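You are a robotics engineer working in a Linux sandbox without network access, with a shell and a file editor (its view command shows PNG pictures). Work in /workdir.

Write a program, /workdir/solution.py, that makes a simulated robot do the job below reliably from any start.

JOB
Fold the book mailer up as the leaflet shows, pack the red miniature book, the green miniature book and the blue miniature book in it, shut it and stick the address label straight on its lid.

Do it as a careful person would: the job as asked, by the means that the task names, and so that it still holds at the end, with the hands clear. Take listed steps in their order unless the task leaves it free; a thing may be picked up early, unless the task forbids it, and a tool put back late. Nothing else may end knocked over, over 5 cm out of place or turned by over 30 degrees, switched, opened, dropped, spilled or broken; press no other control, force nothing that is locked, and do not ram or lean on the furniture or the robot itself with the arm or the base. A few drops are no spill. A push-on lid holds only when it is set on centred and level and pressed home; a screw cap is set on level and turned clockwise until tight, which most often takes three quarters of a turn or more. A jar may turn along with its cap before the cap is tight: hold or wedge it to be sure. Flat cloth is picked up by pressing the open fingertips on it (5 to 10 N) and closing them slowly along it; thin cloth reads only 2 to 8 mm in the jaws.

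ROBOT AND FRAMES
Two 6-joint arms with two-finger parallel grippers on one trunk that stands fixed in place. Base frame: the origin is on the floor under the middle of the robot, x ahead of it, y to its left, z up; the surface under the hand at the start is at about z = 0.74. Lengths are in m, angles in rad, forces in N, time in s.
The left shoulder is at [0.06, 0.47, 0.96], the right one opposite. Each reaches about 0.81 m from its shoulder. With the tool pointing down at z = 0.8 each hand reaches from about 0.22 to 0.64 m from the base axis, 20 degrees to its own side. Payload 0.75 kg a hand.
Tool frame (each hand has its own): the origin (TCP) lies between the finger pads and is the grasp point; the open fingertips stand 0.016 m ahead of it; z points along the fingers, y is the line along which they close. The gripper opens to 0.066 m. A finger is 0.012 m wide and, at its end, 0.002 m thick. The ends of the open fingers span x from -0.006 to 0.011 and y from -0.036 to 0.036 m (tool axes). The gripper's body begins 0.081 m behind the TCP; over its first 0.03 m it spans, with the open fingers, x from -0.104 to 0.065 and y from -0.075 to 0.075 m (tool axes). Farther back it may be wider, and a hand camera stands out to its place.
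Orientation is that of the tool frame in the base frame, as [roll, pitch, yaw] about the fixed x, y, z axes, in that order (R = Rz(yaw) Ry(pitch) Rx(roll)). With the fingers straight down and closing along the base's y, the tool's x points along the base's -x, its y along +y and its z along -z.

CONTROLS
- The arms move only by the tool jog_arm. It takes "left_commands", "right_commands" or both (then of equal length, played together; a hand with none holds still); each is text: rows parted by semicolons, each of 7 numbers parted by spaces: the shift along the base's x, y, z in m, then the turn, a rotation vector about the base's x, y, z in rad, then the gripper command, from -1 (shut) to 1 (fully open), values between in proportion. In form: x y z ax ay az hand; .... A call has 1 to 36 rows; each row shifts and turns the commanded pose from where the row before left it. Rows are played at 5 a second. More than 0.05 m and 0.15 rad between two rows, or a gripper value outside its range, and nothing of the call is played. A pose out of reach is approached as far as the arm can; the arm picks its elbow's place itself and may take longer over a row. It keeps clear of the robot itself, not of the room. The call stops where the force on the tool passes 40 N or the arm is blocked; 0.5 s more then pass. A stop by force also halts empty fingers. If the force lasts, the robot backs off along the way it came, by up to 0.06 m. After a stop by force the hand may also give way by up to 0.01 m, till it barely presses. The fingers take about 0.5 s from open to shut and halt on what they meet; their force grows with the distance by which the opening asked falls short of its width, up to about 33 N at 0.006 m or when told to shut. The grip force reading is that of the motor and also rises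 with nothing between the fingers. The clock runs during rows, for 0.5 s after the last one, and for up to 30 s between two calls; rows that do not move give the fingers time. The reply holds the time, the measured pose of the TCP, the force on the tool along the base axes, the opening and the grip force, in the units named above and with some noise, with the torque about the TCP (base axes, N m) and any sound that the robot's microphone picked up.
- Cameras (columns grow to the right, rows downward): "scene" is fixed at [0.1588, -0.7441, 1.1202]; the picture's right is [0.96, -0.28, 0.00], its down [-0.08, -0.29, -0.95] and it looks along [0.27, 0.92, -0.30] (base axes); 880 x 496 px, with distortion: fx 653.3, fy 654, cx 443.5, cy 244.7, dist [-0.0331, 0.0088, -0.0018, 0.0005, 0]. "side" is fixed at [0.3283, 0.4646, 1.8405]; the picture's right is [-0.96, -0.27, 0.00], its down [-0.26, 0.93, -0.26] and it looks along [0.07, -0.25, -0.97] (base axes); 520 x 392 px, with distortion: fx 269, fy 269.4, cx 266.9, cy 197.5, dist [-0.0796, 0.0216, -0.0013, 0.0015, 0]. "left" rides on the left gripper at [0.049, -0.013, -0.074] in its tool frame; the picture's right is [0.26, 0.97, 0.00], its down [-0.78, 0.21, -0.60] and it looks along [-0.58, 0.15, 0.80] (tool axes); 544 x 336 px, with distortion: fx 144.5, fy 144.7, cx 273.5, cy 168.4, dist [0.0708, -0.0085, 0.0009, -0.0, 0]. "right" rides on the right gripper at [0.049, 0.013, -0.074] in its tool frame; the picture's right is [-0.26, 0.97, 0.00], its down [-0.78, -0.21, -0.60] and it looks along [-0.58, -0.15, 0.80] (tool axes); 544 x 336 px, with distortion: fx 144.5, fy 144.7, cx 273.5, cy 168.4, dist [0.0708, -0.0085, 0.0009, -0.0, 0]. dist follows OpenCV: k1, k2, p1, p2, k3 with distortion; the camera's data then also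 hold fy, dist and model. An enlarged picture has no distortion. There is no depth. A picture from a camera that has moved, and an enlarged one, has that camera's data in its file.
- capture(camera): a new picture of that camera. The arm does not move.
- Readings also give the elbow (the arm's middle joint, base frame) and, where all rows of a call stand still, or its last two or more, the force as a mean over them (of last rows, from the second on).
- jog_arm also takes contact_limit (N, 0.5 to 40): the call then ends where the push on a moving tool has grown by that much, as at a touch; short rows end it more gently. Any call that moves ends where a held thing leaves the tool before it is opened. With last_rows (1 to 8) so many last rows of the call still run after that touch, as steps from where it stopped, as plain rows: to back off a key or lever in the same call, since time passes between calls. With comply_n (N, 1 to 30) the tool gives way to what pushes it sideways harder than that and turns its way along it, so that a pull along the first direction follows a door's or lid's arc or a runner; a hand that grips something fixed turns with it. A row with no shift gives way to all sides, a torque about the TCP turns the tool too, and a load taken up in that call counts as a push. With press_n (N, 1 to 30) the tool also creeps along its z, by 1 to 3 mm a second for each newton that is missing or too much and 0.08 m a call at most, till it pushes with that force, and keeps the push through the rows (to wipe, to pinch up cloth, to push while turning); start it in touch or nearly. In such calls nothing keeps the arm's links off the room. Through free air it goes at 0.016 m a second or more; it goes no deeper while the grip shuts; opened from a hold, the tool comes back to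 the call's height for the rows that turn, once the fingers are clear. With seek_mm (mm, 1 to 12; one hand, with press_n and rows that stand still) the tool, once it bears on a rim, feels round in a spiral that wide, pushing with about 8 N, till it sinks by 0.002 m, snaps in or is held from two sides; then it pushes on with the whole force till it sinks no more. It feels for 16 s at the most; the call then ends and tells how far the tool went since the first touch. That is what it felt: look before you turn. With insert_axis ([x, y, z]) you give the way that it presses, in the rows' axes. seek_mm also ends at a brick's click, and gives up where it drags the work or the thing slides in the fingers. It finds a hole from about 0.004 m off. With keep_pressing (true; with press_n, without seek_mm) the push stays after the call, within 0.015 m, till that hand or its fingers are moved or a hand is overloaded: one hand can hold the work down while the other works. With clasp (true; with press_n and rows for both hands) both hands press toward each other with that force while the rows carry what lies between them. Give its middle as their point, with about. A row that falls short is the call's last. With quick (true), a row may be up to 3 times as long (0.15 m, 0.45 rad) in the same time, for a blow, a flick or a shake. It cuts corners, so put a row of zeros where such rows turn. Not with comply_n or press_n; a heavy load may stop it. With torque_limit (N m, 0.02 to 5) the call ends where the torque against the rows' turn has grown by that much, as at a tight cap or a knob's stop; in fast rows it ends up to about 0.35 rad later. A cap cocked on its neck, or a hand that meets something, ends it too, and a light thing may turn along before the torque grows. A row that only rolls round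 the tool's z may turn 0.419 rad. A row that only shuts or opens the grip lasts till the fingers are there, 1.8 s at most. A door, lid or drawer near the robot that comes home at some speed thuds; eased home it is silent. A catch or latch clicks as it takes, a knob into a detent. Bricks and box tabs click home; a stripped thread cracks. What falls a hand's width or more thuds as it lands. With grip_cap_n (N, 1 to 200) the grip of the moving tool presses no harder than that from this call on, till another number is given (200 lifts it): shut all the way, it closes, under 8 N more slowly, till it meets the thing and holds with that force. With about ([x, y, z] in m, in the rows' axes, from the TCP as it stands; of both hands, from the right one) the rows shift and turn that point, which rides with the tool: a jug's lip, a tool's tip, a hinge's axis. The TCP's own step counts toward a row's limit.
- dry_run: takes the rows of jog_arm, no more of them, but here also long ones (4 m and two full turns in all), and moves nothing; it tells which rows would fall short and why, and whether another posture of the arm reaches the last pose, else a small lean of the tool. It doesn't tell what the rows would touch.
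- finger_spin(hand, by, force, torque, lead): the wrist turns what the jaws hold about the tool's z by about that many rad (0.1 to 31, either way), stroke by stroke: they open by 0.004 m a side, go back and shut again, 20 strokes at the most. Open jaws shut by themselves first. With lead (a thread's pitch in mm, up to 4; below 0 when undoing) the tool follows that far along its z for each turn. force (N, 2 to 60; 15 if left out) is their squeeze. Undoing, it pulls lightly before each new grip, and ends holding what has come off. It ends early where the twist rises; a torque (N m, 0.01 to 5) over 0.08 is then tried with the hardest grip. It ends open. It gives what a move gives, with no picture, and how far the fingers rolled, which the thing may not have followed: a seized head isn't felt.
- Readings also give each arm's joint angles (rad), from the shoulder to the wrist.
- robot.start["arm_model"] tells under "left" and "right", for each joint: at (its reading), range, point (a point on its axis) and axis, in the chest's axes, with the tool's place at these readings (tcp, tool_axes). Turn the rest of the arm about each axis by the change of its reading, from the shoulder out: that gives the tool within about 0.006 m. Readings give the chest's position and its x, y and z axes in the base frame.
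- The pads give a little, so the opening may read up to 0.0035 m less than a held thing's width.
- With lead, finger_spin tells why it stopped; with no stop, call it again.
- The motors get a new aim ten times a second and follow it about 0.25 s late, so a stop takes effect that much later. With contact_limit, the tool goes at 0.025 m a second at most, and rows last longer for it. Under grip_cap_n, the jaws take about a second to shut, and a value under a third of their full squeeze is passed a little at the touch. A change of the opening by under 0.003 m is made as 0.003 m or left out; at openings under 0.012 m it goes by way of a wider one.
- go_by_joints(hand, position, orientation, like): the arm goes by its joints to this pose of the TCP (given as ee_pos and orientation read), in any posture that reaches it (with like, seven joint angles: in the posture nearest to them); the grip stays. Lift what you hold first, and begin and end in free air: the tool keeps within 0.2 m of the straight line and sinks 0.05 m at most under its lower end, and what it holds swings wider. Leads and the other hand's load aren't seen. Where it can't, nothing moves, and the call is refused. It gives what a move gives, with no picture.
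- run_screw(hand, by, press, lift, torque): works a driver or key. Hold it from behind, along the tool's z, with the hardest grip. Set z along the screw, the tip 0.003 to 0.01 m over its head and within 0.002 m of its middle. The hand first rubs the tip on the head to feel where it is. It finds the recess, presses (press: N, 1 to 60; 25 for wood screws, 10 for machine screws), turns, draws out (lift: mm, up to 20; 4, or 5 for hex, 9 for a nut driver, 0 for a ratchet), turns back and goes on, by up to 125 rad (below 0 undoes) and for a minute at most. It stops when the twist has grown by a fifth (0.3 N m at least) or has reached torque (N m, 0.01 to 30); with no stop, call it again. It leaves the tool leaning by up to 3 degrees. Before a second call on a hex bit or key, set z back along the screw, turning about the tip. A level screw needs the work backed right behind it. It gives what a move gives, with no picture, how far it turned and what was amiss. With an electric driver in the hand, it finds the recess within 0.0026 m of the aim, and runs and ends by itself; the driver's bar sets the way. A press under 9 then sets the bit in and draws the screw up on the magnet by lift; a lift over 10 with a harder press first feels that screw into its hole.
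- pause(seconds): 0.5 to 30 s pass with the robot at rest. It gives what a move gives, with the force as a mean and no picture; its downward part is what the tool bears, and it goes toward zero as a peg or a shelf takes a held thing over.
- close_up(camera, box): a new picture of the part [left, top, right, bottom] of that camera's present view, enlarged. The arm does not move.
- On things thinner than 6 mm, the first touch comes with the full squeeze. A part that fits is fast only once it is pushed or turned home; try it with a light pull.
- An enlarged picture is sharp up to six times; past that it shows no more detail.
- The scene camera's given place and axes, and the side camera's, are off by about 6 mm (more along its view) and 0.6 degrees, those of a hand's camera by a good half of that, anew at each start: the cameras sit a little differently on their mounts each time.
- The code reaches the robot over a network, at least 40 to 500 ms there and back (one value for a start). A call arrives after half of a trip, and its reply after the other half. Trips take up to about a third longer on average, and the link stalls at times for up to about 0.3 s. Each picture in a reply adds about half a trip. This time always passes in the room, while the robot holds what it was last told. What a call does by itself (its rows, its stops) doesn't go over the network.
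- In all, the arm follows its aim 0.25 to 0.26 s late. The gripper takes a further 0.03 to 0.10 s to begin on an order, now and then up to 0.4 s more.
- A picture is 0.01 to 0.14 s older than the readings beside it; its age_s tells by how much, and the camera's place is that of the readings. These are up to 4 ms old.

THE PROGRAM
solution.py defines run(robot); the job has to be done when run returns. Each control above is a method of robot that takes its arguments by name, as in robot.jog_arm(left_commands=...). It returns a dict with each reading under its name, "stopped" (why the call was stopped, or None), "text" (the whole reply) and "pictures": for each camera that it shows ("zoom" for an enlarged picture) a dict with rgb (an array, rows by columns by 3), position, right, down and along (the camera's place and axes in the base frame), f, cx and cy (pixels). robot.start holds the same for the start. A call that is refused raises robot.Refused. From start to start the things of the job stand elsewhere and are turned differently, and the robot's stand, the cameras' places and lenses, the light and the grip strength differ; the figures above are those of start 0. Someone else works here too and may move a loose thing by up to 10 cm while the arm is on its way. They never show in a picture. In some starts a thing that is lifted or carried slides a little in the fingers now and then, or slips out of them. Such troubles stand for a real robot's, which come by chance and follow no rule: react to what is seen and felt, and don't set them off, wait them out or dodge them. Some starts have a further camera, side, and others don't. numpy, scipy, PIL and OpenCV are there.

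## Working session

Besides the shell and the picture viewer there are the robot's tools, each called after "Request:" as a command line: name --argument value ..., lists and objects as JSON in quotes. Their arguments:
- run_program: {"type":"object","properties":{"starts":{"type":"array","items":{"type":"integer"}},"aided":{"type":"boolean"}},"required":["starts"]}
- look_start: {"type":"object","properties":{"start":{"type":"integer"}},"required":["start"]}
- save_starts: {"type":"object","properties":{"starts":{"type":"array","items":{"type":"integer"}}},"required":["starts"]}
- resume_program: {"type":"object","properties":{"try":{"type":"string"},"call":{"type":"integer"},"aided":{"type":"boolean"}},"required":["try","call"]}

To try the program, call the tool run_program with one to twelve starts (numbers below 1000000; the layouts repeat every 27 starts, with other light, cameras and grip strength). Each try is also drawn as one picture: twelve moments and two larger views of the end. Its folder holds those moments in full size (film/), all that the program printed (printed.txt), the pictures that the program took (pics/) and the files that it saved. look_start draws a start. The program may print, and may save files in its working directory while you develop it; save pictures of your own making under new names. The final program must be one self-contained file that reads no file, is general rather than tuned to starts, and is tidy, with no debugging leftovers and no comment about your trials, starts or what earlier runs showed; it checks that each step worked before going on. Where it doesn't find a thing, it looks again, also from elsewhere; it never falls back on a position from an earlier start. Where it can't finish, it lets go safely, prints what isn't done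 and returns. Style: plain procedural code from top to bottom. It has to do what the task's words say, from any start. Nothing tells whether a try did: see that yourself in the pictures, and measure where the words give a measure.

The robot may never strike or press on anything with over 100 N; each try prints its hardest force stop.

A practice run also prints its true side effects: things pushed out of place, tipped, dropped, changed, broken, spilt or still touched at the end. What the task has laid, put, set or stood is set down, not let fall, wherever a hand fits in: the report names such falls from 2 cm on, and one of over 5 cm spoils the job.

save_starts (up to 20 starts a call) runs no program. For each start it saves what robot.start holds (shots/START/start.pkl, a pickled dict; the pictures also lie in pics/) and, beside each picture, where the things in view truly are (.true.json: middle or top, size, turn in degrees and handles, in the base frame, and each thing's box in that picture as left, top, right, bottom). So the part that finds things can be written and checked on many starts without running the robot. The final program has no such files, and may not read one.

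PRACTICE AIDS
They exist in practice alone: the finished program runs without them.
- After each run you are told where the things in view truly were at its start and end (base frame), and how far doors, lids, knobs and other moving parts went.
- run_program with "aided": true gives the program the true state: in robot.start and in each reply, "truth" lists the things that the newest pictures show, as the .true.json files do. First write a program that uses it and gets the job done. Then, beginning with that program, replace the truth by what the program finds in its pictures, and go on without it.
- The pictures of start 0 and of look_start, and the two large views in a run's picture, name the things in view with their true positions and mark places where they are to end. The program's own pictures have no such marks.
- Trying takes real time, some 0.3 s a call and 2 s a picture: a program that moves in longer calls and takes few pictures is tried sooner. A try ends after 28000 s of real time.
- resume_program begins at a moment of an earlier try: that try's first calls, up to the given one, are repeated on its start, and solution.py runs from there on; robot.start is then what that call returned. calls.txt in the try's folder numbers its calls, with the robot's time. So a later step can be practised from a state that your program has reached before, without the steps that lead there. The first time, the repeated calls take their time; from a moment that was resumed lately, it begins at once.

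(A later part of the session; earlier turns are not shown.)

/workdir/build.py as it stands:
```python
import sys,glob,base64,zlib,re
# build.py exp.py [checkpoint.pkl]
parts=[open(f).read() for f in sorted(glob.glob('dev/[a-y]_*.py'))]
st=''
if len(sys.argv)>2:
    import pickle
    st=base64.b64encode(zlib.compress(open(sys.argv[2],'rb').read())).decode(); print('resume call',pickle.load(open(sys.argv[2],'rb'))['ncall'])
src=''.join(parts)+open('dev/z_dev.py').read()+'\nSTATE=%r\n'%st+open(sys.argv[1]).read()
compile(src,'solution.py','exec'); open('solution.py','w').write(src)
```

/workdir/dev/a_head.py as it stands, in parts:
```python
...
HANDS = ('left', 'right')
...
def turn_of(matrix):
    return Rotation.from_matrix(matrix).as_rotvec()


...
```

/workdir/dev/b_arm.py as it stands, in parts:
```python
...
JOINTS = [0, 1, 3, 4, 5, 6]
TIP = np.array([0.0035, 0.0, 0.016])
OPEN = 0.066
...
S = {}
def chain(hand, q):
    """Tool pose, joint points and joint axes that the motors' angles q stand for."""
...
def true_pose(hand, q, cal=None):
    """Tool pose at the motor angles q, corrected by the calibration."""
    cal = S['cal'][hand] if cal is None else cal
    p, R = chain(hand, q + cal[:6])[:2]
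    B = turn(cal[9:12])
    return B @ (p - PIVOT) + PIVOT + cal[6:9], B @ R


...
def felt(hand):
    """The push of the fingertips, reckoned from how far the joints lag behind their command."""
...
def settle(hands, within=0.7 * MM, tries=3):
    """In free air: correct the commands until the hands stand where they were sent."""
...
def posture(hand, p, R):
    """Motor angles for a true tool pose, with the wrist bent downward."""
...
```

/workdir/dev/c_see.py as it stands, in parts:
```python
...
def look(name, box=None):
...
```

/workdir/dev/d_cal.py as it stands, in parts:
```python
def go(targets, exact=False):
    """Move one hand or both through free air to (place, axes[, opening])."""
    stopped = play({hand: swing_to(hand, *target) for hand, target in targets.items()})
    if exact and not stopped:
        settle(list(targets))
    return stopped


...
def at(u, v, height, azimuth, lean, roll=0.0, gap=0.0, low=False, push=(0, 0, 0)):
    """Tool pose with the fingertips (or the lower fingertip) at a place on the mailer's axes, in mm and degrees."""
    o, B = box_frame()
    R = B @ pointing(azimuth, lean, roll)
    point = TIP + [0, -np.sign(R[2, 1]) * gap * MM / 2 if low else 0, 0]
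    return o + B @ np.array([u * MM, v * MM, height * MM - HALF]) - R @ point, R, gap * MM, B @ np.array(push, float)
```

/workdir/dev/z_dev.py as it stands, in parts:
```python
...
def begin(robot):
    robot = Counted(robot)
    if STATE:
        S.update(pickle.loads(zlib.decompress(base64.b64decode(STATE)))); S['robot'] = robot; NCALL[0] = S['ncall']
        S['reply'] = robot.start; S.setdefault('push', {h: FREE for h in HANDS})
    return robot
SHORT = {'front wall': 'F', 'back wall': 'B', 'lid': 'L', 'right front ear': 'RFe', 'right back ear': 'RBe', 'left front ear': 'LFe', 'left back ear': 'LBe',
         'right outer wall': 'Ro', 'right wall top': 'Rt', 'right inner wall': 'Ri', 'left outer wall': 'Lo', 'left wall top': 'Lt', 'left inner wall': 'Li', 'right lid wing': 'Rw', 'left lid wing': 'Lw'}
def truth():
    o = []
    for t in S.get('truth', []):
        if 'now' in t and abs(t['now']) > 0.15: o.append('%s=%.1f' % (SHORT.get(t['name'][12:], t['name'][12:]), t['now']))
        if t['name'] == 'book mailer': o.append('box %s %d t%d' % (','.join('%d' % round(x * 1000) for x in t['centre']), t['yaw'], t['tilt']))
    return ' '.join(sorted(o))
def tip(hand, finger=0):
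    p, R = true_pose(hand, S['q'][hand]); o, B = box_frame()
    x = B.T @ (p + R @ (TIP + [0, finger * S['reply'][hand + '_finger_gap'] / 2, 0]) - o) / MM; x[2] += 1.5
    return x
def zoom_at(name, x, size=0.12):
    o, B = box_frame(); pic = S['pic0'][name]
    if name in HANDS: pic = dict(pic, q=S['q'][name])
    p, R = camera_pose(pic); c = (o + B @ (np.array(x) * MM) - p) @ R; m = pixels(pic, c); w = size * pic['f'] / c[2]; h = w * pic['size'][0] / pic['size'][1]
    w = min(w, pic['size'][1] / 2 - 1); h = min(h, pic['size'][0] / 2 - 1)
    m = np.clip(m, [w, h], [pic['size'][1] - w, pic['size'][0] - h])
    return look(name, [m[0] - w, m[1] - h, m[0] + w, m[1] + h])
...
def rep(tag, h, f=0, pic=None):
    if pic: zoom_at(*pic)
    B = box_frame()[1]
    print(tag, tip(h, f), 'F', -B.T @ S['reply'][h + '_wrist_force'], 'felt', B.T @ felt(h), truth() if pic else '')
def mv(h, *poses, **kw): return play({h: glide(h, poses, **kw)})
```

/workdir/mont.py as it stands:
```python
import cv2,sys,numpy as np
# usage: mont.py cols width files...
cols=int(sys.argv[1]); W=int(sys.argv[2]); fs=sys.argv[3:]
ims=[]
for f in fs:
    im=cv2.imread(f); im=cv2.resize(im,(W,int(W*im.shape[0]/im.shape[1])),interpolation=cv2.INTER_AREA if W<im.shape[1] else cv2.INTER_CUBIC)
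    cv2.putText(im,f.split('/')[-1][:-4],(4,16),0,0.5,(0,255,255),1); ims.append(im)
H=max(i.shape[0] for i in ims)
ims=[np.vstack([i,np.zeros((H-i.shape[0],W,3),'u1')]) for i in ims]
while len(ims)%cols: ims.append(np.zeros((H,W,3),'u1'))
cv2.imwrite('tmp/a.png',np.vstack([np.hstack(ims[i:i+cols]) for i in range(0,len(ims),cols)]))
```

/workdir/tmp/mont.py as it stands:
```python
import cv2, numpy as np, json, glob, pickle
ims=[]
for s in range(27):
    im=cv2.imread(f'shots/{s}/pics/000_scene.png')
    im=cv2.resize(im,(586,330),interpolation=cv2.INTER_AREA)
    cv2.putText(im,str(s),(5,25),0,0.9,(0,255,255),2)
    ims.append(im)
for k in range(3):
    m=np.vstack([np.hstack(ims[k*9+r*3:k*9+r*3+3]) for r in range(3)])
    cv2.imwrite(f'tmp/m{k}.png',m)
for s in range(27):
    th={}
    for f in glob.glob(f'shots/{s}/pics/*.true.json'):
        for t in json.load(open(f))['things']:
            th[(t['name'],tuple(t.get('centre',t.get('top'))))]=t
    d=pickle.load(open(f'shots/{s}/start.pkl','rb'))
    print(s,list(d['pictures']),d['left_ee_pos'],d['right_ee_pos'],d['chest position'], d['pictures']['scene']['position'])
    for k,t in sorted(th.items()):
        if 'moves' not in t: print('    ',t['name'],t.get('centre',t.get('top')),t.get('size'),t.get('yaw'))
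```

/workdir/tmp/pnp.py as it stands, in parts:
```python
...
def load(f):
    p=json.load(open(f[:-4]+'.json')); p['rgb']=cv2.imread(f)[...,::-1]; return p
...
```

Request:
resume_program --try "008_start15" --call 21 --aided true

```text
start 15: the program ran to its end; ended at 89 s after 37 calls; force stops 1, the hardest at 40 N; side effects: parcel is still touched; picture: runs/010_start15/film.png
truly, at the start (base frame, m): book mailer middle [0.338, 0.037, 0.741], turned -91.0 degrees; miniature book middle [0.586, 0.341, 0.76], turned 4.0 degrees; book mailer inside top [0.342, 0.036, 0.743], turned -91.0 degrees; miniature book middle [0.572, 0.448, 0.76], turned 7.0 degrees; miniature book middle [0.559, 0.555, 0.76], turned 10.0 degrees; address label middle [0.358, -0.263, 0.815], turned -94.0 degrees; book mailer back wall middle [0.422, 0.036, 0.741], turned to -0.0 degrees (shut 90.0, open 0.0); book mailer right outer wall middle [0.337, -0.098, 0.741], turned to -0.0 degrees (shut 90.0, open 0.0); book mailer front wall middle [0.256, 0.037, 0.741], turned to 0.0 degrees (shut 90.0, open 0.0); book mailer right back ear middle [0.419, -0.087, 0.741], turned to 0.0 degrees (shut 90.0, open 0.0); book mailer right front ear middle [0.256, -0.085, 0.741], turned to -0.0 degrees (shut 90.0, open 0.0); book mailer right wall top middle [0.337, -0.133, 0.741], turned to -0.0 degrees (shut 90.0, open 0.0); book mailer lid middle [0.503, 0.035, 0.741], turned to -0.0 degrees (shut 90.0, open 0.0); book mailer right inner wall middle [0.336, -0.167, 0.741], turned to -0.0 degrees (shut 90.0, open 0.0); book mailer right lid wing middle [0.502, -0.08, 0.741], turned to 0.0 degrees (shut 90.0, open 0.0); book mailer left outer wall middle [0.34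, 0.172, 0.741], turned to -0.0 degrees (shut 90.0, open 0.0)
truly, at the end (base frame, m): book mailer middle [0.338, 0.035, 0.741], turned -90.0 degrees; miniature book middle [0.586, 0.341, 0.76], turned 4.0 degrees; book mailer inside top [0.342, 0.035, 0.743], turned -90.0 degrees; miniature book middle [0.572, 0.448, 0.76], turned 7.0 degrees; miniature book middle [0.559, 0.555, 0.76], turned 10.0 degrees; address label middle [0.358, -0.263, 0.815], turned -94.0 degrees; book mailer left inner wall middle [0.339, 0.239, 0.742], turned to 0.3 degrees (shut 90.0, open 0.0); book mailer left wall top middle [0.339, 0.205, 0.742], turned to -0.3 degrees (shut 90.0, open 0.0); book mailer right outer wall middle [0.338, -0.1, 0.742], turned to 0.0 degrees (shut 90.0, open 0.0); book mailer right front ear middle [0.256, -0.087, 0.742], turned to 0.0 degrees (shut 90.0, open 0.0); book mailer left outer wall middle [0.339, 0.17, 0.742], turned to 0.0 degrees (shut 90.0, open 0.0); book mailer right back ear middle [0.419, -0.088, 0.742], turned to 0.0 degrees (shut 90.0, open 0.0); book mailer right wall top middle [0.338, -0.135, 0.742], turned to 0.0 degrees (shut 90.0, open 0.0); book mailer front wall middle [0.255, 0.035, 0.742], turned to 0.0 degrees (shut 90.0, open 0.0); book mailer back wall middle [0.421, 0.035, 0.742], turned to 0.0 degrees (shut 90.0, open 0.0); book mailer left front ear middle [0.257, 0.158, 0.742], turned to 0.0 degrees (shut 90.0, open 0.0)
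truly, parts that move: book mailer back wall turns from 90 (shut) to 0 (open) degrees: -0 at the start, -0 to -0 on the way, 0 at the end; book mailer right outer wall turns from 90 (shut) to 0 (open) degrees: -0 at the start, -0 to 0.1 on the way, 0 at the end; book mailer front wall turns from 90 (shut) to 0 (open) degrees: 0 at the start, 0 to 0 on the way, 0 at the end; book mailer right back ear turns from 90 (shut) to 0 (open) degrees: 0 at the start, 0 to 0 on the way, 0 at the end; book mailer right front ear turns from 90 (shut) to 0 (open) degrees: -0 at the start, -0 to -0 on the way, 0 at the end; book mailer right wall top turns from 90 (shut) to 0 (open) degrees: -0 at the start, -0 to -0 on the way, 0 at the end; book mailer lid turns from 90 (shut) to 0 (open) degrees: -0 at the start, -0 to -0 on the way, -0 at the end; book mailer right inner wall turns from 90 (shut) to 0 (open) degrees: -0 at the start, -0 to -0 on the way, -0 at the end
('in', 3, 0.1) [-232.8  -23.5    1.9] F [  9.1   7.2 -10.3] felt [ 3.5  0.3 -3.7] box 338,36,741 -91 t0
up [-225.3  -26.9   26.9] F [-1.1 -7.1  8.5] felt [-1.7 -1.2  3.5] Lo=0.5 box 338,36,741 -91 t0
off [-254.5  -23.6   69.1] F [-0.8  0.6  7.5] felt [-0.1 -0.4 -0.6] Lo=0.5 box 338,36,741 -91 t0
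flat [-223.1  -25.1   12.8] F [-2.5 -5.3  8.1] felt [ 0.4 -0.4 -1.3] box 338,36,741 -91 t0
('in', 7, 0.1) [-232.3  -23.7    2.9] F [14.8  4.7 -6. ] felt [ 7.1  0.5 -2.9] box 338,36,741 -91 t0
up [-226.3  -24.4   29.9] F [ 5.1 -6.4  6.6] felt [ 5.9  0.  -5.9] Li=12.4 Lt=12.4 box 338,36,741 -91 t0
off [-254.6  -22.5   70.9] F [-0.1  0.4  6.8] felt [-0.2 -0.2  1.1] Li=-0.3 Lo=0.9 Lt=-0.4 box 338,36,741 -90 t0
flat [-222.3  -25.9   13.3] F [-3.3 -6.6  8.2] felt [ 0.8  0.5 -1.5] box 338,36,741 -90 t0
('in', 11, 0.1) [-231.   -24.4    2.8] F [20.1  1.5 -4.8] felt [10.5  0.  -5.2] box 338,35,741 -90 t0
up [-224.   -25.9   31.5] F [14.7 -4.1  2.2] felt [ 9.4  0.3 -7.1] Li=15.0 Lt=11.4 box 338,35,741 -90 t0
off [-253.8  -24.9   69.9] F [-0.7  1.3  7.1] felt [-1.4 -0.8  2.4] Lo=0.8 Lt=-0.4 box 338,35,741 -90 t0
flat [-221.9  -26.3   13.6] F [-2.6 -4.3  8.5] felt [-1.5 -1.5  1.2] Li=0.3 Lt=-0.3 box 338,35,741 -90 t0
stopped: stopped in row 10 (left hand): the force on the tool passed its limit at 40 N (the readings are from after the stop); the commanded pose is now the measured one
('in', 7, 0.03) [-235.   -22.5    2.1] F [-2.3 -4.1  2.5] felt [ 0.4  0.3 -1.3] Li=0.3 Lt=-0.3 box 338,35,741 -90 t0
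up [-218.8  -28.    32.6] F [-1.9 -6.4  8.7] felt [-0.3 -1.2  3.8] Li=0.3 Lt=-0.3 box 338,35,741 -90 t0
off [-255.   -22.1   71.7] F [-1.4  1.1  7.7] felt [-0.9 -1.7  1.4] Li=0.3 Lt=-0.3 box 338,35,741 -90 t0
flat [-224.7  -21.3   16.8] F [-1.8 -7.1  9.2] felt [ 1.3 -0.5 -0.3] Li=0.3 Lt=-0.3 box 338,35,741 -90 t0
```

```bash
cd /workdir && cat > exp/e4.py <<'E'
def run(robot):
    robot=begin(robot)
    go({'right':at(60,0,30,160,25),'left':at(-245,-25,30,0,40,90,25,True)},True)
    mv('right',at(60,0,5,160,25),at(60,0,4.5,160,25,push=(0,0,-18)))
    f=-np.sign(true_pose('left',S['q']['left'])[1][2,1])
    L=lambda u,w,*F: at(u,-25,w,0,40,90,25,True,F)
    N=7
    mv('left',L(-240,12,0,0,0),L(-240,3,0,0,0),L(-240,1.8,0,0,-1),L(-240,1.8,0,0,-1),L(-234,1.8,7,0,-1),L(-234,1.8,7,0,-1))
    arc=lambda a,r=64,N=7: L(-170-r*np.cos(np.radians(a)),1.8+r*np.sin(np.radians(a)),N*np.cos(np.radians(a)),0,-N*np.sin(np.radians(a)))
    mv('left',arc(15),arc(30),arc(45),arc(60),speed=0.1); rep('up','left',f,('side',[-190,-25,10],0.1)); look('left')
    mv('left',arc(60,80,0),L(-230,80,0,0,0),speed=0.1); rep('off','left',f,('side',[-190,-25,10],0.1)); look('left')
    robot.pause(seconds=5); rep('wait','left',f,('side',[-190,-25,10],0.1))
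    mv('left',L(-255,60,0,0,0),L(-245,6,0,0,0),speed=0.1); settle(['left']); rep('low','left',f,('left',[-200,-25,30],0.1))
    for u,w in ((-215,8),(-195,25),(-180,45),(-165,50),(-150,50),(-135,45)):
        mv('left',L(u,w,0,0,0)); rep('push','left',f,('side',[-170,-25,10],0.1))
        if u>-185:
            mv('left',L(u-45,w,0,0,0)); rep(' back','left',f,('side',[-170,-25,10],0.1))
E
python3 build.py exp/e4.py runs/008_start15/ck_cal.pkl
```

```text
resume call 21
```

Request:
resume_program --try "008_start15" --call 21 --aided true

```text
start 15: the program ran to its end; ended at 92 s after 39 calls; force stops 0; side effects: parcel is still touched; picture: runs/011_start15/film.png
truly, at the start (base frame, m): book mailer middle [0.338, 0.037, 0.741], turned -91.0 degrees; miniature book middle [0.586, 0.341, 0.76], turned 4.0 degrees; book mailer inside top [0.342, 0.036, 0.743], turned -91.0 degrees; miniature book middle [0.572, 0.448, 0.76], turned 7.0 degrees; miniature book middle [0.559, 0.555, 0.76], turned 10.0 degrees; address label middle [0.358, -0.263, 0.815], turned -94.0 degrees; book mailer back wall middle [0.422, 0.036, 0.741], turned to -0.0 degrees (shut 90.0, open 0.0); book mailer right outer wall middle [0.337, -0.098, 0.741], turned to -0.0 degrees (shut 90.0, open 0.0); book mailer front wall middle [0.256, 0.037, 0.741], turned to 0.0 degrees (shut 90.0, open 0.0); book mailer right back ear middle [0.419, -0.087, 0.741], turned to 0.0 degrees (shut 90.0, open 0.0); book mailer right front ear middle [0.256, -0.085, 0.741], turned to -0.0 degrees (shut 90.0, open 0.0); book mailer right wall top middle [0.337, -0.133, 0.741], turned to -0.0 degrees (shut 90.0, open 0.0); book mailer lid middle [0.503, 0.035, 0.741],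 turned to -0.0 degrees (shut 90.0, open 0.0); book mailer right inner wall middle [0.336, -0.167, 0.741], turned to -0.0 degrees (shut 90.0, open 0.0); book mailer right lid wing middle [0.502, -0.08, 0.741], turned to 0.0 degrees (shut 90.0, open 0.0); book mailer left outer wall middle [0.34, 0.172, 0.741], turned to -0.0 degrees (shut 90.0, open 0.0)
truly, at the end (base frame, m): book mailer middle [0.338, 0.036, 0.741], turned -91.0 degrees; miniature book middle [0.586, 0.341, 0.76], turned 4.0 degrees; book mailer inside top [0.342, 0.036, 0.743], turned -91.0 degrees; miniature book middle [0.572, 0.448, 0.76], turned 7.0 degrees; miniature book middle [0.559, 0.555, 0.76], turned 10.0 degrees; address label middle [0.358, -0.263, 0.815], turned -94.0 degrees; book mailer left wall top middle [0.34, 0.206, 0.742], turned to 0.6 degrees (shut 90.0, open 0.0); book mailer left inner wall middle [0.34, 0.24, 0.742], turned to 0.7 degrees (shut 90.0, open 0.0); book mailer right outer wall middle [0.337, -0.099, 0.742], turned to 0.0 degrees (shut 90.0, open 0.0); book mailer left outer wall middle [0.34, 0.171, 0.741], turned to -0.0 degrees (shut 90.0, open 0.0); book mailer right front ear middle [0.256, -0.086, 0.742], turned to 0.0 degrees (shut 90.0, open 0.0); book mailer left front ear middle [0.258, 0.159, 0.742], turned to 0.0 degrees (shut 90.0, open 0.0); book mailer front wall middle [0.256, 0.037, 0.742], turned to 0.0 degrees (shut 90.0, open 0.0); book mailer right back ear middle [0.419, -0.088, 0.742], turned to 0.0 degrees (shut 90.0, open 0.0); book mailer right wall top middle [0.337, -0.134, 0.742], turned to -0.0 degrees (shut 90.0, open 0.0); book mailer back wall middle [0.422, 0.035, 0.742], turned to 0.0 degrees (shut 90.0, open 0.0)
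truly, parts that move: book mailer back wall turns from 90 (shut) to 0 (open) degrees: -0 at the start, -0 to -0 on the way, 0 at the end; book mailer right outer wall turns from 90 (shut) to 0 (open) degrees: -0 at the start, -0 to -0 on the way, 0 at the end; book mailer front wall turns from 90 (shut) to 0 (open) degrees: 0 at the start, 0 to 0 on the way, 0 at the end; book mailer right back ear turns from 90 (shut) to 0 (open) degrees: 0 at the start, 0 to 0 on the way, 0 at the end; book mailer right front ear turns from 90 (shut) to 0 (open) degrees: -0 at the start, -0 to -0 on the way, 0 at the end; book mailer right wall top turns from 90 (shut) to 0 (open) degrees: -0 at the start, -0 to -0 on the way, -0 at the end; book mailer lid turns from 90 (shut) to 0 (open) degrees: -0 at the start, -0 to -0 on the way, -0 at the end; book mailer right inner wall turns from 90 (shut) to 0 (open) degrees: -0 at the start, -0 to -0 on the way, -0 at the end
up [-199.2  -31.2   53.6] F [ 1.4 -0.3  7.1] felt [ 1.5  1.1 -0.7] Li=0.7 Lt=0.7 box 338,36,741 -91 t0
off [-230.1  -25.4   78.2] F [-3.  -8.2  7.3] felt [ 0.3  0.3 -0.3] Li=0.7 Lt=0.7 box 338,36,741 -91 t0
wait [-230.1  -25.4   78.2] F [-3.  -8.2  7.3] felt [ 0.3  0.3 -0.3] Li=0.7 Lt=0.7 box 338,36,741 -91 t0
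low [-246.7  -25.4    4.8] F [-1.3 -3.3  9.4] felt [ 0.4  0.1 -0.4] Li=0.7 Lt=0.7 box 338,36,741 -91 t0
push [-213.1  -23.3    9. ] F [ 2.3  2.7 -0.7] felt [-1.7 -1.2  1.5] Li=0.7 Lt=0.7 box 338,36,741 -91 t0
push [-192.8  -24.4   26.3] F [1.6 0.2 8.4] felt [-0.1  0.6  0.2] Li=0.7 Lt=0.6 box 338,36,741 -91 t0
push [-178.5  -24.1   45.4] F [2.1 0.5 8.5] felt [-0.5 -0.1  0.4] Li=0.7 Lt=0.6 box 338,36,741 -91 t0
 back [-222.4  -25.4   46. ] F [-2.9 -7.5  8.4] felt [-2.2 -0.8  3. ] Li=0.7 Lt=0.6 box 338,36,741 -91 t0
push [-162.5  -25.7   50.7] F [ 4.5  6.  -4.7] felt [-1.   0.1  1.7] Li=0.7 Lt=0.6 box 338,36,741 -91 t0
 back [-208.7  -25.3   50.8] F [-3.6 -5.8  8.1] felt [ 0.1  0.6 -0.5] Li=0.7 Lt=0.6 box 338,36,741 -91 t0
push [-148.   -24.8   51. ] F [ 4.8  5.7 -3.8] felt [-0.5  0.1  0.8] Li=0.7 Lt=0.6 box 338,36,741 -91 t0
 back [-191.7  -26.1   49. ] F [-3.7 -7.8  7. ] felt [-3.5 -1.6  4.6] Li=0.7 Lt=0.6 box 338,36,741 -91 t0
push [-133.2  -25.9   45.8] F [ 5.3  4.4 -4. ] felt [-1.4 -0.5  1. ] Li=0.7 Lt=0.6 box 338,36,741 -91 t0
 back [-178.2  -25.6   45.1] F [-4.1 -5.9  7.8] felt [-1.6 -0.7  1.4] Li=0.7 Lt=0.6 box 338,36,741 -91 t0
```

```bash
cd /workdir && cat >> dev/z_dev.py <<'E'
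def angles(x, size=0.1, cam='side'):
    zoom_at(cam, x, size)
    return {SHORT.get(t['name'][12:], t['name'][12:]): t['now'] for t in S.get('truth', []) if 'now' in t}
E
cat > exp/e5.py <<'E'
def run(robot):
    robot=begin(robot)
    go({'right':at(60,0,30,160,25),'left':at(-245,-25,30,0,40,90,25,True)},True)
    mv('right',at(60,0,5,160,25),at(60,0,4.5,160,25,push=(0,0,-18)))
    for lean,roll,gap in ((10,90,45),(22,90,30),(0,0,0),(35,90,30)):
      for N,D in ((4,2),(4,5),(7,5)):
        L=lambda u,w,*F: at(u,-25,w,0,lean,roll,gap,True,F)
        e=-234 if roll else -239
        go({'left':L(e-5,12,0,0,0)[:3]},True)
        f=-np.sign(true_pose('left',S['q']['left'])[1][2,1])*(roll!=0)
        mv('left',L(e-4,3,0,0,0),L(e-4,0.5,0,0,0),speed=0.02); h=tip('left',f)
        mv('left',L(e-4,h[2],0,0,-1),L(e,h[2],7,0,-1),L(e,h[2],7,0,-1),L(e,h[2],N,0,-D),L(e,h[2],N,0,-D)); h2=tip('left',f); F=S['reply']['left_wrist_force']
        mv('left',L(e+3,22,N,0,0),speed=0.1); a=angles([-200,-25,10])
        print(lean,N,D,h,h2,F,tip('left',f),[a.get(k) for k in ('Lo','Lt','Li')])
        mv('left',L(e-20,30,0,0,0),L(-222,30,0,0,0),speed=0.1);mv('left',L(-222,4,0,0,0),L(-222,4,0,0,-1),L(-222,12,0,0,0),speed=0.05)
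E
python3 build.py exp/e5.py runs/008_start15/ck_cal.pkl
```

```text
resume call 21
```

Request:
resume_program --try "008_start15" --call 21 --aided true

```text
start 15: the program ran to its end; ended at 236 s after 114 calls; force stops 0; side effects: parcel is still touched; picture: runs/012_start15/film.png
truly, at the start (base frame, m): book mailer middle [0.338, 0.037, 0.741], turned -91.0 degrees; miniature book middle [0.586, 0.341, 0.76], turned 4.0 degrees; book mailer inside top [0.342, 0.036, 0.743], turned -91.0 degrees; miniature book middle [0.572, 0.448, 0.76], turned 7.0 degrees; miniature book middle [0.559, 0.555, 0.76], turned 10.0 degrees; address label middle [0.358, -0.263, 0.815], turned -94.0 degrees; book mailer back wall middle [0.422, 0.036, 0.741], turned to -0.0 degrees (shut 90.0, open 0.0); book mailer right outer wall middle [0.337, -0.098, 0.741], turned to -0.0 degrees (shut 90.0, open 0.0); book mailer front wall middle [0.256, 0.037, 0.741], turned to 0.0 degrees (shut 90.0, open 0.0); book mailer right back ear middle [0.419, -0.087, 0.741], turned to 0.0 degrees (shut 90.0, open 0.0); book mailer right front ear middle [0.256, -0.085, 0.741], turned to -0.0 degrees (shut 90.0, open 0.0); book mailer right wall top middle [0.337, -0.133, 0.741], turned to -0.0 degrees (shut 90.0, open 0.0); book mailer lid middle [0.503, 0.035, 0.741], turned to -0.0 degrees (shut 90.0, open 0.0); book mailer right inner wall middle [0.336, -0.167, 0.741], turned to -0.0 degrees (shut 90.0, open 0.0); book mailer right lid wing middle [0.502, -0.08, 0.741], turned to 0.0 degrees (shut 90.0, open 0.0); book mailer left outer wall middle [0.34, 0.172, 0.741], turned to -0.0 degrees (shut 90.0, open 0.0)
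truly, at the end (base frame, m): book mailer middle [0.338, 0.033, 0.741], turned -90.0 degrees; miniature book middle [0.586, 0.341, 0.76], turned 4.0 degrees; book mailer inside top [0.342, 0.033, 0.743], turned -90.0 degrees; miniature book middle [0.572, 0.448, 0.76], turned 7.0 degrees; miniature book middle [0.559, 0.555, 0.76], turned 10.0 degrees; address label middle [0.358, -0.263, 0.815], turned -94.0 degrees; book mailer left inner wall middle [0.338, 0.237, 0.742], turned to 0.1 degrees (shut 90.0, open 0.0); book mailer left wall top middle [0.338, 0.203, 0.742], turned to -0.1 degrees (shut 90.0, open 0.0); book mailer right outer wall middle [0.338, -0.102, 0.742], turned to 0.0 degrees (shut 90.0, open 0.0); book mailer left outer wall middle [0.338, 0.168, 0.742], turned to 0.0 degrees (shut 90.0, open 0.0); book mailer right front ear middle [0.257, -0.09, 0.742], turned to 0.0 degrees (shut 90.0, open 0.0); book mailer front wall middle [0.255, 0.033, 0.742], turned to 0.0 degrees (shut 90.0, open 0.0); book mailer right back ear middle [0.42, -0.089, 0.742], turned to 0.0 degrees (shut 90.0, open 0.0); book mailer right wall top middle [0.338, -0.137, 0.742], turned to -0.0 degrees (shut 90.0, open 0.0); book mailer back wall middle [0.421, 0.033, 0.742], turned to 0.0 degrees (shut 90.0, open 0.0); book mailer left front ear middle [0.256, 0.156, 0.742], turned to 0.0 degrees (shut 90.0, open 0.0)
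truly, parts that move: book mailer back wall turns from 90 (shut) to 0 (open) degrees: -0 at the start, -0 to -0 on the way, 0 at the end; book mailer right outer wall turns from 90 (shut) to 0 (open) degrees: -0 at the start, -0 to -0 on the way, 0 at the end; book mailer front wall turns from 90 (shut) to 0 (open) degrees: 0 at the start, 0 to 0 on the way, 0 at the end; book mailer right back ear turns from 90 (shut) to 0 (open) degrees: 0 at the start, 0 to 0 on the way, 0 at the end; book mailer right front ear turns from 90 (shut) to 0 (open) degrees: -0 at the start, -0 to -0 on the way, 0 at the end; book mailer right wall top turns from 90 (shut) to 0 (open) degrees: -0 at the start, -0 to -0 on the way, -0 at the end; book mailer lid turns from 90 (shut) to 0 (open) degrees: -0 at the start, -0 to -0 on the way, -0 at the end; book mailer right inner wall turns from 90 (shut) to 0 (open) degrees: -0 at the start, -0 to -0 on the way, -0 at the end
10 4 2 [-238.9  -25.3    1.9] [-232.3  -26.3    1.7] [-0.2, 7.1, 8.7] [-230.6  -26.1   19.5] [1.3, 6.8, 6.8]
10 4 5 [-238.9  -22.9    2.7] [-231.4  -26.5    3.5] [-2.4, 7.5, 7.6] [-220.   -27.9   23. ] [0.0, -0.1, 0.1]
10 7 5 [-236.9  -22.1    2.4] [-231.2  -25.4    1.6] [-5.9, 16.2, 9.3] [-227.7  -27.    21.4] [-0.0, 9.1, 10.0]
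22 4 2 [-236.8  -22.2    1.8] [-230.5  -26.5    1.7] [-6.8, 7.4, 4.4] [-228.1  -26.3   21.4] [1.6, 7.4, 7.4]
22 4 5 [-236.6  -24.6    1.9] [-230.1  -27.2    2.1] [-2.0, 8.2, 4.6] [-219.3  -28.    24.6] [0.3, 1.3, 1.3]
22 7 5 [-236.4  -23.3    2.6] [-230.2  -28.     3. ] [-5.0, 13.0, 4.1] [-211.8  -30.8   24.7] [-0.0, 0.1, 0.2]
0 4 2 [-242.   -23.1    2.3] [-236.9  -26.4    1.7] [-7.8, 13.3, 4.9] [-222.4  -27.4   22.8] [-0.0, 1.1, 1.1]
0 4 5 [-243.1  -25.6    0.5] [-237.   -25.9    0.3] [-6.2, 14.6, 12.5] [-221.8  -28.3   21.5] [-0.0, 1.1, 1.2]
0 7 5 [-244.   -25.4    0.3] [-235.7  -24.6    0.6] [-6.7, 19.1, 18.7] [-212.3  -29.1   25. ] [0.0, 0.9, 1.0]
35 4 2 [-237.4  -25.8    2. ] [-229.7  -27.4    3. ] [-6.2, 7.2, 5.3] [-221.2  -28.4   23.6] [0.4, 1.2, 1.3]
35 4 5 [-237.4  -26.5    1.7] [-229.6  -27.4    1.7] [-3.0, 2.9, 5.4] [-220.3  -29.9   23.3] [0.1, 1.0, 1.0]
35 7 5 [-237.7  -25.7    1.8] [-229.1  -26.9    3.2] [-1.6, 10.5, 6.4] [-213.7  -35.1   25.6] [-0.0, 1.2, 1.3]
```

```bash
cd /workdir && sed -i "s/TIP = np.array(\[0.0035, 0.0, 0.016\])/TIP = np.array([0.0035, 0.0, 0.017])/" dev/b_arm.py && cat > exp/e6.py <<'E'
def run(robot):
    robot=begin(robot)
    L=lambda v,w,*F: at(-45,v,w,90,8,-90,64,True,F)
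    go({'right':at(75,20,30,180,30),'left':L(-120,15,0,0,0)[:3]},True)
    mv('right',at(75,20,4,180,30),at(75,20,3.5,180,30,push=(0,0,-18)))
    f=-np.sign(true_pose('left',S['q']['left'])[1][2,1])
    def arc(a,N,m=0,r=63):
        c,s=np.cos(np.radians(a)),np.sin(np.radians(a))
        return L(-51.5-r*c-1.5*s,1.5+r*s-1.5*c-m,0,N*c,-N*s)
    now=0
    for top in (25,40,55,70,90,105,120):
        if now<8:
            mv('left',L(-119,15,0,0,0),speed=0.1); settle(['left'])
            mv('left',L(-119,3,0,0,0),L(-119,0,0,0,0),L(-114.5,0,0,6,0),L(-114.5,0,0,6,0),L(-114.5,0,0,5,0),speed=0.02); print('in',tip('left',f))
            mv('left',*[arc(a,5) for a in np.linspace(0,top,int(top/12)+1)[1:]],speed=0.1)
        else:
            mv('left',arc(now,0,-10,75),arc(now-3,0,6,70),speed=0.1)
            mv('left',*[arc(a,2*(a<60),6) for a in np.linspace(now,top,int((top-now)/12)+2)],speed=0.06)
        a=angles([0,-60,20],0.15); t=tip('left',f); F=felt('left')
        mv('left',*([arc(top,0,0,80)] if top<60 else [arc(a,0,6,70) for a in np.linspace(top,top-45,4)]),L(-120,80,0,0,0),speed=0.1)
        b=angles([0,-60,20],0.15); now=b['F']
        print(top,t,F,a.get('F'),'->',now,truth())
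    robot.pause(seconds=10); print(angles([0,-60,20],0.15)['F'])
E
python3 build.py exp/e6.py runs/008_start15/ck_cal.pkl
```

```text
resume call 21
```

Request:
resume_program --try "008_start15" --call 21 --aided true

```text
start 15: the program ran to its end; ended at 133 s after 70 calls; force stops 0; side effects: parcel is still touched; picture: runs/013_start15/film.png
truly, at the start (base frame, m): book mailer middle [0.338, 0.037, 0.741], turned -91.0 degrees; miniature book middle [0.586, 0.341, 0.76], turned 4.0 degrees; book mailer inside top [0.342, 0.036, 0.743], turned -91.0 degrees; miniature book middle [0.572, 0.448, 0.76], turned 7.0 degrees; miniature book middle [0.559, 0.555, 0.76], turned 10.0 degrees; address label middle [0.358, -0.263, 0.815], turned -94.0 degrees; book mailer back wall middle [0.422, 0.036, 0.741], turned to -0.0 degrees (shut 90.0, open 0.0); book mailer right outer wall middle [0.337, -0.098, 0.741], turned to -0.0 degrees (shut 90.0, open 0.0); book mailer front wall middle [0.256, 0.037, 0.741], turned to 0.0 degrees (shut 90.0, open 0.0); book mailer right back ear middle [0.419, -0.087, 0.741], turned to 0.0 degrees (shut 90.0, open 0.0); book mailer right front ear middle [0.256, -0.085, 0.741], turned to -0.0 degrees (shut 90.0, open 0.0); book mailer right wall top middle [0.337, -0.133, 0.741], turned to -0.0 degrees (shut 90.0, open 0.0); book mailer lid middle [0.503, 0.035, 0.741], turned to -0.0 degrees (shut 90.0, open 0.0); book mailer right inner wall middle [0.336, -0.167, 0.741], turned to -0.0 degrees (shut 90.0, open 0.0); book mailer right lid wing middle [0.502, -0.08, 0.741], turned to 0.0 degrees (shut 90.0, open 0.0); book mailer left outer wall middle [0.34, 0.172, 0.741], turned to -0.0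 degrees (shut 90.0, open 0.0)
truly, at the end (base frame, m): book mailer middle [0.339, 0.036, 0.741], turned -90.0 degrees; miniature book middle [0.586, 0.341, 0.76], turned 4.0 degrees; book mailer inside top [0.343, 0.036, 0.743], turned -90.0 degrees; miniature book middle [0.572, 0.448, 0.76], turned 7.0 degrees; miniature book middle [0.559, 0.555, 0.76], turned 10.0 degrees; address label middle [0.358, -0.263, 0.815], turned -94.0 degrees; book mailer right outer wall middle [0.337, -0.099, 0.741], turned to 0.0 degrees (shut 90.0, open 0.0); book mailer right back ear middle [0.419, -0.087, 0.741], turned to 0.0 degrees (shut 90.0, open 0.0); book mailer right wall top middle [0.337, -0.133, 0.742], turned to -0.0 degrees (shut 90.0, open 0.0); book mailer back wall middle [0.422, 0.036, 0.741], turned to 0.0 degrees (shut 90.0, open 0.0); book mailer right front ear middle [0.256, -0.085, 0.741], turned to 0.0 degrees (shut 90.0, open 0.0); book mailer right inner wall middle [0.337, -0.167, 0.742], turned to -0.0 degrees (shut 90.0, open 0.0); book mailer front wall middle [0.256, 0.037, 0.742], turned to -0.0 degrees (shut 90.0, open 0.0); book mailer right lid wing middle [0.502, -0.08, 0.741], turned to 0.0 degrees (shut 90.0, open 0.0); book mailer lid middle [0.503, 0.035, 0.742], turned to -0.0 degrees (shut 90.0, open 0.0); book mailer left back ear middle [0.421, 0.158, 0.742], turned to -0.0 degrees (shut 90.0, open 0.0)
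truly, parts that move: book mailer back wall turns from 90 (shut) to 0 (open) degrees: -0 at the start, -0 to -0 on the way, 0 at the end; book mailer right outer wall turns from 90 (shut) to 0 (open) degrees: -0 at the start, -0 to -0 on the way, 0 at the end; book mailer front wall turns from 90 (shut) to 0 (open) degrees: 0 at the start, 0 to 0 on the way, -0 at the end; book mailer right back ear turns from 90 (shut) to 0 (open) degrees: 0 at the start, 0 to 0 on the way, 0 at the end; book mailer right front ear turns from 90 (shut) to 0 (open) degrees: -0 at the start, -0 to -0 on the way, 0 at the end; book mailer right wall top turns from 90 (shut) to 0 (open) degrees: -0 at the start, -0 to -0 on the way, -0 at the end; book mailer lid turns from 90 (shut) to 0 (open) degrees: -0 at the start, -0 to -0 on the way, -0 at the end; book mailer right inner wall turns from 90 (shut) to 0 (open) degrees: -0 at the start, -0 to -0 on the way, -0 at the end
in [ -46.7 -119.1   14.5]
25 [ -47.1 -118.8   39.4] [  9.4  -6.8 -23.1] -0.0 -> -0.0 box 338,37,741 -91 t0
in [ -41.5 -132.8   44.8]
40 [ -36.6 -125.1  101.3] [ 21.4 -27.3 -70.6] -0.0 -> -0.0 box 338,37,741 -91 t0
in [ -31.5 -176.    93. ]
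55 [ -22.9 -159.2  157.9] [  32.5  -56.3 -149.9] -0.0 -> -0.0 box 338,36,741 -91 t0
in [ -26.6 -185.2   92.6]
70 [ -20.8 -164.8  163.4] [  26.6  -47.8 -100.3] -0.0 -> -0.0 box 339,36,741 -91 t0
in [ -32.8 -189.7  123.8]
90 [ -17.3 -163.2  180.6] [ 29.2 -55.1 -60.7] -0.0 -> -0.0 box 339,36,741 -91 t0
in [ -43.3 -178.7   96.9]
105 [ -30.1 -146.3  148.5] [ 26.8 -39.6 -43.5] -0.0 -> -0.0 box 339,36,741 -91 t0
in [ -24.9 -188.2   94. ]
120 [  -8.4 -149.3  132.8] [ 20.1 -15.3  -6.7] -0.0 -> -0.0 box 339,36,741 -91 t0
-0.0
```

```bash
cd /workdir && sed -n 20,34p runs/013_start15/calls.txt | cut -c1-260; python3 mont.py 2 700 runs/013_start15/film/0[3-6]*.png
```

```text
20 30.7 s capture
21 31.3 s capture
22 36.6 s jog_arm
23 37.8 s jog_arm
24 39.1 s jog_arm
25 40.4 s jog_arm
26 42.6 s jog_arm
27 43.7 s jog_arm
28 44.9 s jog_arm
29 46.2 s jog_arm
30 47.4 s jog_arm
31 48.5 s jog_arm
32 49.7 s jog_arm
33 50.1 s close_up
34 51.3 s jog_arm
```

View /workdir/tmp/a.png

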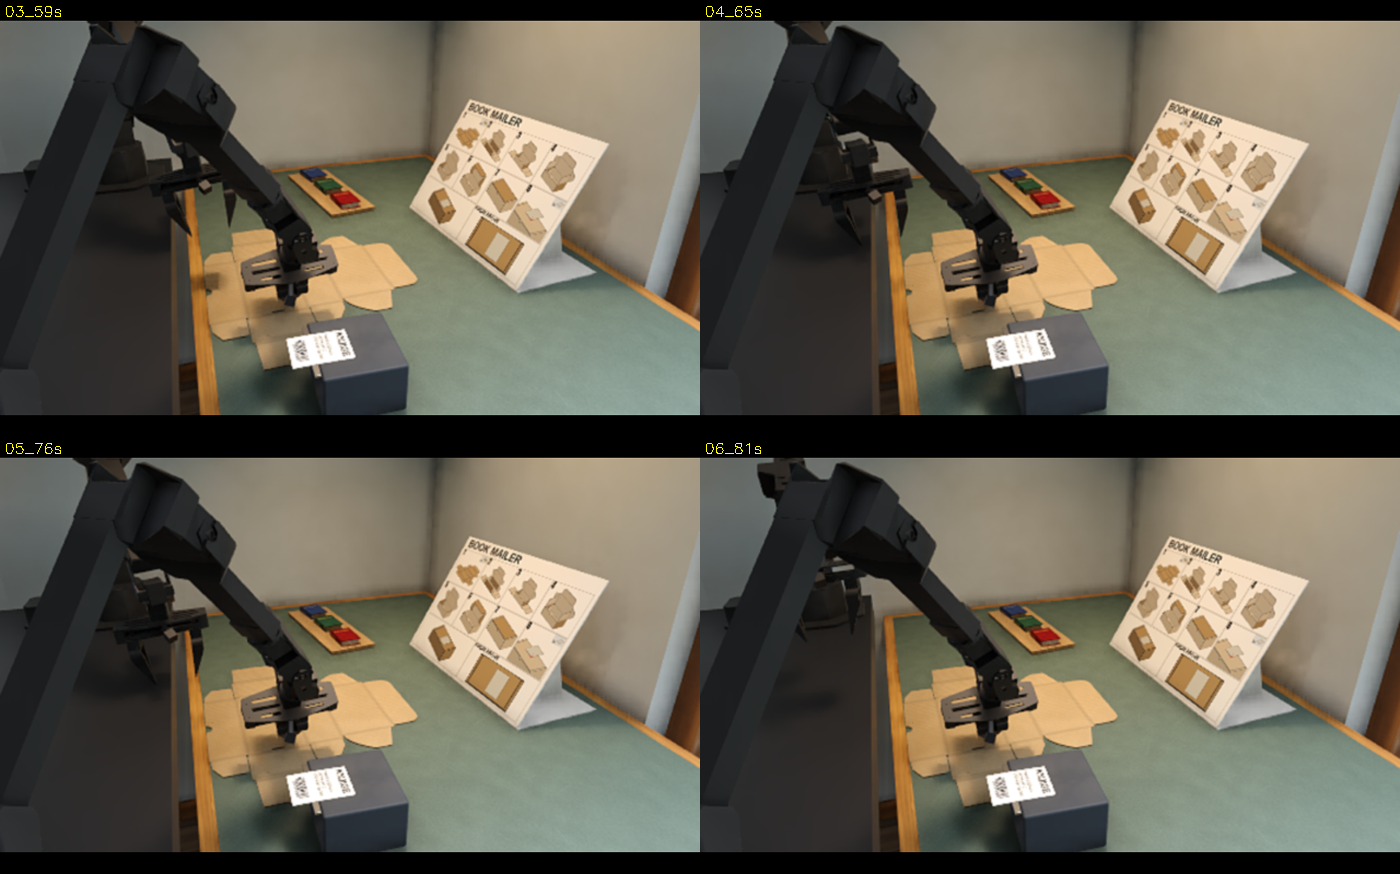

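```bash
cd /workdir && cat >> dev/z_dev.py <<'E'
def dry(targets):
    cmds = {}
    for h, poses in targets.items():
        p0, R0 = S['command'][h]; rows = []; q = S['aim'][h]
        for t in poses:
            q = posture(h, t[0], t[1]); p, R = chain(h, q)[:2]
            rows.append(' '.join('%.5f' % x for x in [*(p - p0), *turn_of(R @ R0.T), 2 * t[2] / OPEN - 1])); p0, R0 = p, R
        cmds[h + '_commands'] = ';'.join(rows)
    return S['robot'].dry_run(**cmds)
E
cat > exp/e7.py <<'E'
def run(robot):
    robot=begin(robot)
    L=lambda v,w,*F: at(-45,v,w,90,8,-90,64,True,F)
    go({'right':at(75,20,30,180,30),'left':L(-120,30,0,0,0)[:3]})
    for v in (-140,-120,-110,-100,-90):
        r=dry({'left':[L(v,30,0,0,0),L(v,-10,0,0,0)]}); print(v,r['text'][:400])
    print(list(r))
    mv('left',L(-120,0,0,0,0)); print(S['reply']['text'][:700]); print([k for k in S['reply']])
E
python3 build.py exp/e7.py runs/008_start15/ck_cal.pkl
```

```text
resume call 21
```

Request:
resume_program --try "008_start15" --call 21

```text
start 15: the program crashed; ended at 37 s after 1 calls; force stops 0; side effects: none; picture: runs/014_start15/film.png
truly, at the start (base frame, m): book mailer middle [0.338, 0.037, 0.741], turned -91.0 degrees; miniature book middle [0.586, 0.341, 0.76], turned 4.0 degrees; book mailer inside top [0.342, 0.036, 0.743], turned -91.0 degrees; miniature book middle [0.572, 0.448, 0.76], turned 7.0 degrees; miniature book middle [0.559, 0.555, 0.76], turned 10.0 degrees; address label middle [0.358, -0.263, 0.815], turned -94.0 degrees; book mailer back wall middle [0.422, 0.036, 0.741], turned to -0.0 degrees (shut 90.0, open 0.0); book mailer right outer wall middle [0.337, -0.098, 0.741], turned to -0.0 degrees (shut 90.0, open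 0.0); book mailer front wall middle [0.256, 0.037, 0.741], turned to 0.0 degrees (shut 90.0, open 0.0); book mailer right back ear middle [0.419, -0.087, 0.741], turned to 0.0 degrees (shut 90.0, open 0.0); book mailer right front ear middle [0.256, -0.085, 0.741], turned to -0.0 degrees (shut 90.0, open 0.0); book mailer right wall top middle [0.337, -0.133, 0.741], turned to -0.0 degrees (shut 90.0, open 0.0); book mailer lid middle [0.503, 0.035, 0.741], turned to -0.0 degrees (shut 90.0, open 0.0); book mailer right inner wall middle [0.336, -0.167, 0.741], turned to -0.0 degrees (shut 90.0, open 0.0); book mailer right lid wing middle [0.502, -0.08, 0.741], turned to 0.0 degrees (shut 90.0, open 0.0); book mailer left outer wall middle [0.34, 0.172, 0.741], turned to -0.0 degrees (shut 90.0, open 0.0)
truly, at the end (base frame, m): book mailer middle [0.338, 0.037, 0.741], turned -91.0 degrees; miniature book middle [0.586, 0.341, 0.76], turned 4.0 degrees; book mailer inside top [0.342, 0.036, 0.743], turned -91.0 degrees; miniature book middle [0.572, 0.448, 0.76], turned 7.0 degrees; miniature book middle [0.559, 0.555, 0.76], turned 10.0 degrees; address label middle [0.358, -0.263, 0.815], turned -94.0 degrees; book mailer front wall middle [0.256, 0.037, 0.741], turned to 0.0 degrees (shut 90.0, open 0.0); book mailer right outer wall middle [0.337, -0.098, 0.741], turned to -0.0 degrees (shut 90.0, open 0.0); book mailer right back ear middle [0.419, -0.087, 0.741], turned to 0.0 degrees (shut 90.0, open 0.0); book mailer left front ear middle [0.258, 0.16, 0.741], turned to -0.0 degrees (shut 90.0, open 0.0); book mailer right wall top middle [0.337, -0.133, 0.741], turned to -0.0 degrees (shut 90.0, open 0.0); book mailer back wall middle [0.422, 0.036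, 0.741], turned to -0.0 degrees (shut 90.0, open 0.0); book mailer right front ear middle [0.256, -0.085, 0.741], turned to -0.0 degrees (shut 90.0, open 0.0); book mailer left outer wall middle [0.34, 0.172, 0.741], turned to -0.0 degrees (shut 90.0, open 0.0); book mailer right inner wall middle [0.336, -0.167, 0.741], turned to -0.0 degrees (shut 90.0, open 0.0); book mailer right lid wing middle [0.502, -0.08, 0.741], turned to 0.0 degrees (shut 90.0, open 0.0)
truly, parts that move: book mailer back wall turns from 90 (shut) to 0 (open) degrees: -0 at the start, -0 to -0 on the way, -0 at the end; book mailer right outer wall turns from 90 (shut) to 0 (open) degrees: -0 at the start, -0 to -0 on the way, -0 at the end; book mailer front wall turns from 90 (shut) to 0 (open) degrees: 0 at the start, 0 to 0 on the way, 0 at the end; book mailer right back ear turns from 90 (shut) to 0 (open) degrees: 0 at the start, 0 to 0 on the way, 0 at the end; book mailer right front ear turns from 90 (shut) to 0 (open) degrees: -0 at the start, -0 to -0 on the way, -0 at the end; book mailer right wall top turns from 90 (shut) to 0 (open) degrees: -0 at the start, -0 to -0 on the way, -0 at the end; book mailer lid turns from 90 (shut) to 0 (open) degrees: -0 at the start, -0 to -0 on the way, -0 at the end; book mailer right inner wall turns from 90 (shut) to 0 (open) degrees: -0 at the start, -0 to -0 on the way, -0 at the end
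Traceback (most recent call last):
  File "solution.py", line 654, in run
    r=dry({'left':[L(v,30,0,0,0),L(v,-10,0,0,0)]}); print(v,r['text'][:400])
  File "solution.py", line 643, in dry
    q = posture(h, t[0], t[1]); p, R = chain(h, q)[:2]
  File "solution.py", line 253, in posture
    raise Trouble('the %s hand cannot reach %s' % (hand, np.round(p, 3)))
<run_path>.Trouble: the left hand cannot reach [0.2 0.1 0.8]
```

```bash
cd /workdir && cat lib.py; python3 - <<'E'
exec(open('lib.py').read())
import pickle
S.update(pickle.load(open('runs/008_start15/ck_cal.pkl','rb')))
for h in HANDS:
    print(np.degrees(S['model'][h]['range']).round().tolist()); print(S['model'][h]['axis'].round(2).tolist()); print(np.degrees(S['cal'][h][:6]).round(1))
for v in (-140,-120,-100,-60):
  for roll in (-90,90):
    t=at(-45,v,10,90,8,roll,64,True)
    try: print(v,roll,np.degrees(posture('left',t[0],t[1])).round())
    except Trouble as e: print(v,roll,e)
E
```

```text
import glob
for _f in sorted(glob.glob('/workdir/dev/[a-y]_*.py')): exec(compile(open(_f).read(),_f,'exec'))
import pickle
np.set_printoptions(precision=1,suppress=True,linewidth=200)
[[-175.0, 175.0], [-104.0, 70.0], [2.0, 178.0], [-175.0, 175.0], [-105.0, 126.0], [-175.0, 175.0]]
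[[0.0, 0.0, -1.0], [0.33, 0.94, 0.0], [0.33, 0.94, 0.0], [-0.94, 0.33, -0.04], [0.33, 0.94, 0.0], [0.01, -0.01, 1.0]]
[ 0.3  0.2 -0.5 -2.   2.6 -4. ]
[[-175.0, 175.0], [-104.0, 70.0], [2.0, 178.0], [-175.0, 175.0], [-105.0, 126.0], [-175.0, 175.0]]
[[0.0, 0.0, 1.0], [-0.85, 0.53, 0.0], [-0.85, 0.53, 0.0], [0.53, 0.83, 0.18], [-0.85, 0.53, 0.0], [-0.01, -0.02, -1.0]]
[ 0.2 -0.1 -0.1  0.1 -0.8  1.8]
-140 -90 [ 70.  30. 108. -10.  38. 173.]
-140 90 [ 70.  31. 106. -10.  39.  -7.]
-120 -90 [ 67.  31. 106.  -9.  38. 170.]
-120 90 [ 68.  32. 104.  -9.  39. -10.]
-100 -90 [ 65.  32. 104.  -9.  39. 167.]
-100 90 [ 65.  33. 102.  -9.  40. -13.]
-60 -90 [ 60.  34.  99.  -8.  41. 161.]
-60 90 [ 61.  35.  97.  -8.  42. -19.]
```

```bash
cd /workdir && cat > exp/e7.py <<'E'
def run(robot):
    robot=begin(robot)
    L=lambda v,w,r=90,u=-60: at(u,v,w,90,8,r,64,True)
    go({'right':at(200,20,60,180,30),'left':L(-100,40)[:3]})
    for v in (-140,-120,-110,-100,-90):
        r=dry({'left':[L(v,40),L(v,-10)]}); print(v,r['text'][:330])
    print(list(r))
    r=dry({'right':[at(-60,-50,40,180,30)]}); print(r['text'][:330])
    mv('left',L(-130,40),L(-130,5)); print(S['reply']['text'][:500]); print([k for k in S['reply']]); print(tip('left'))
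E
python3 build.py exp/e7.py runs/008_start15/ck_cal.pkl
```

```text
resume call 21
```

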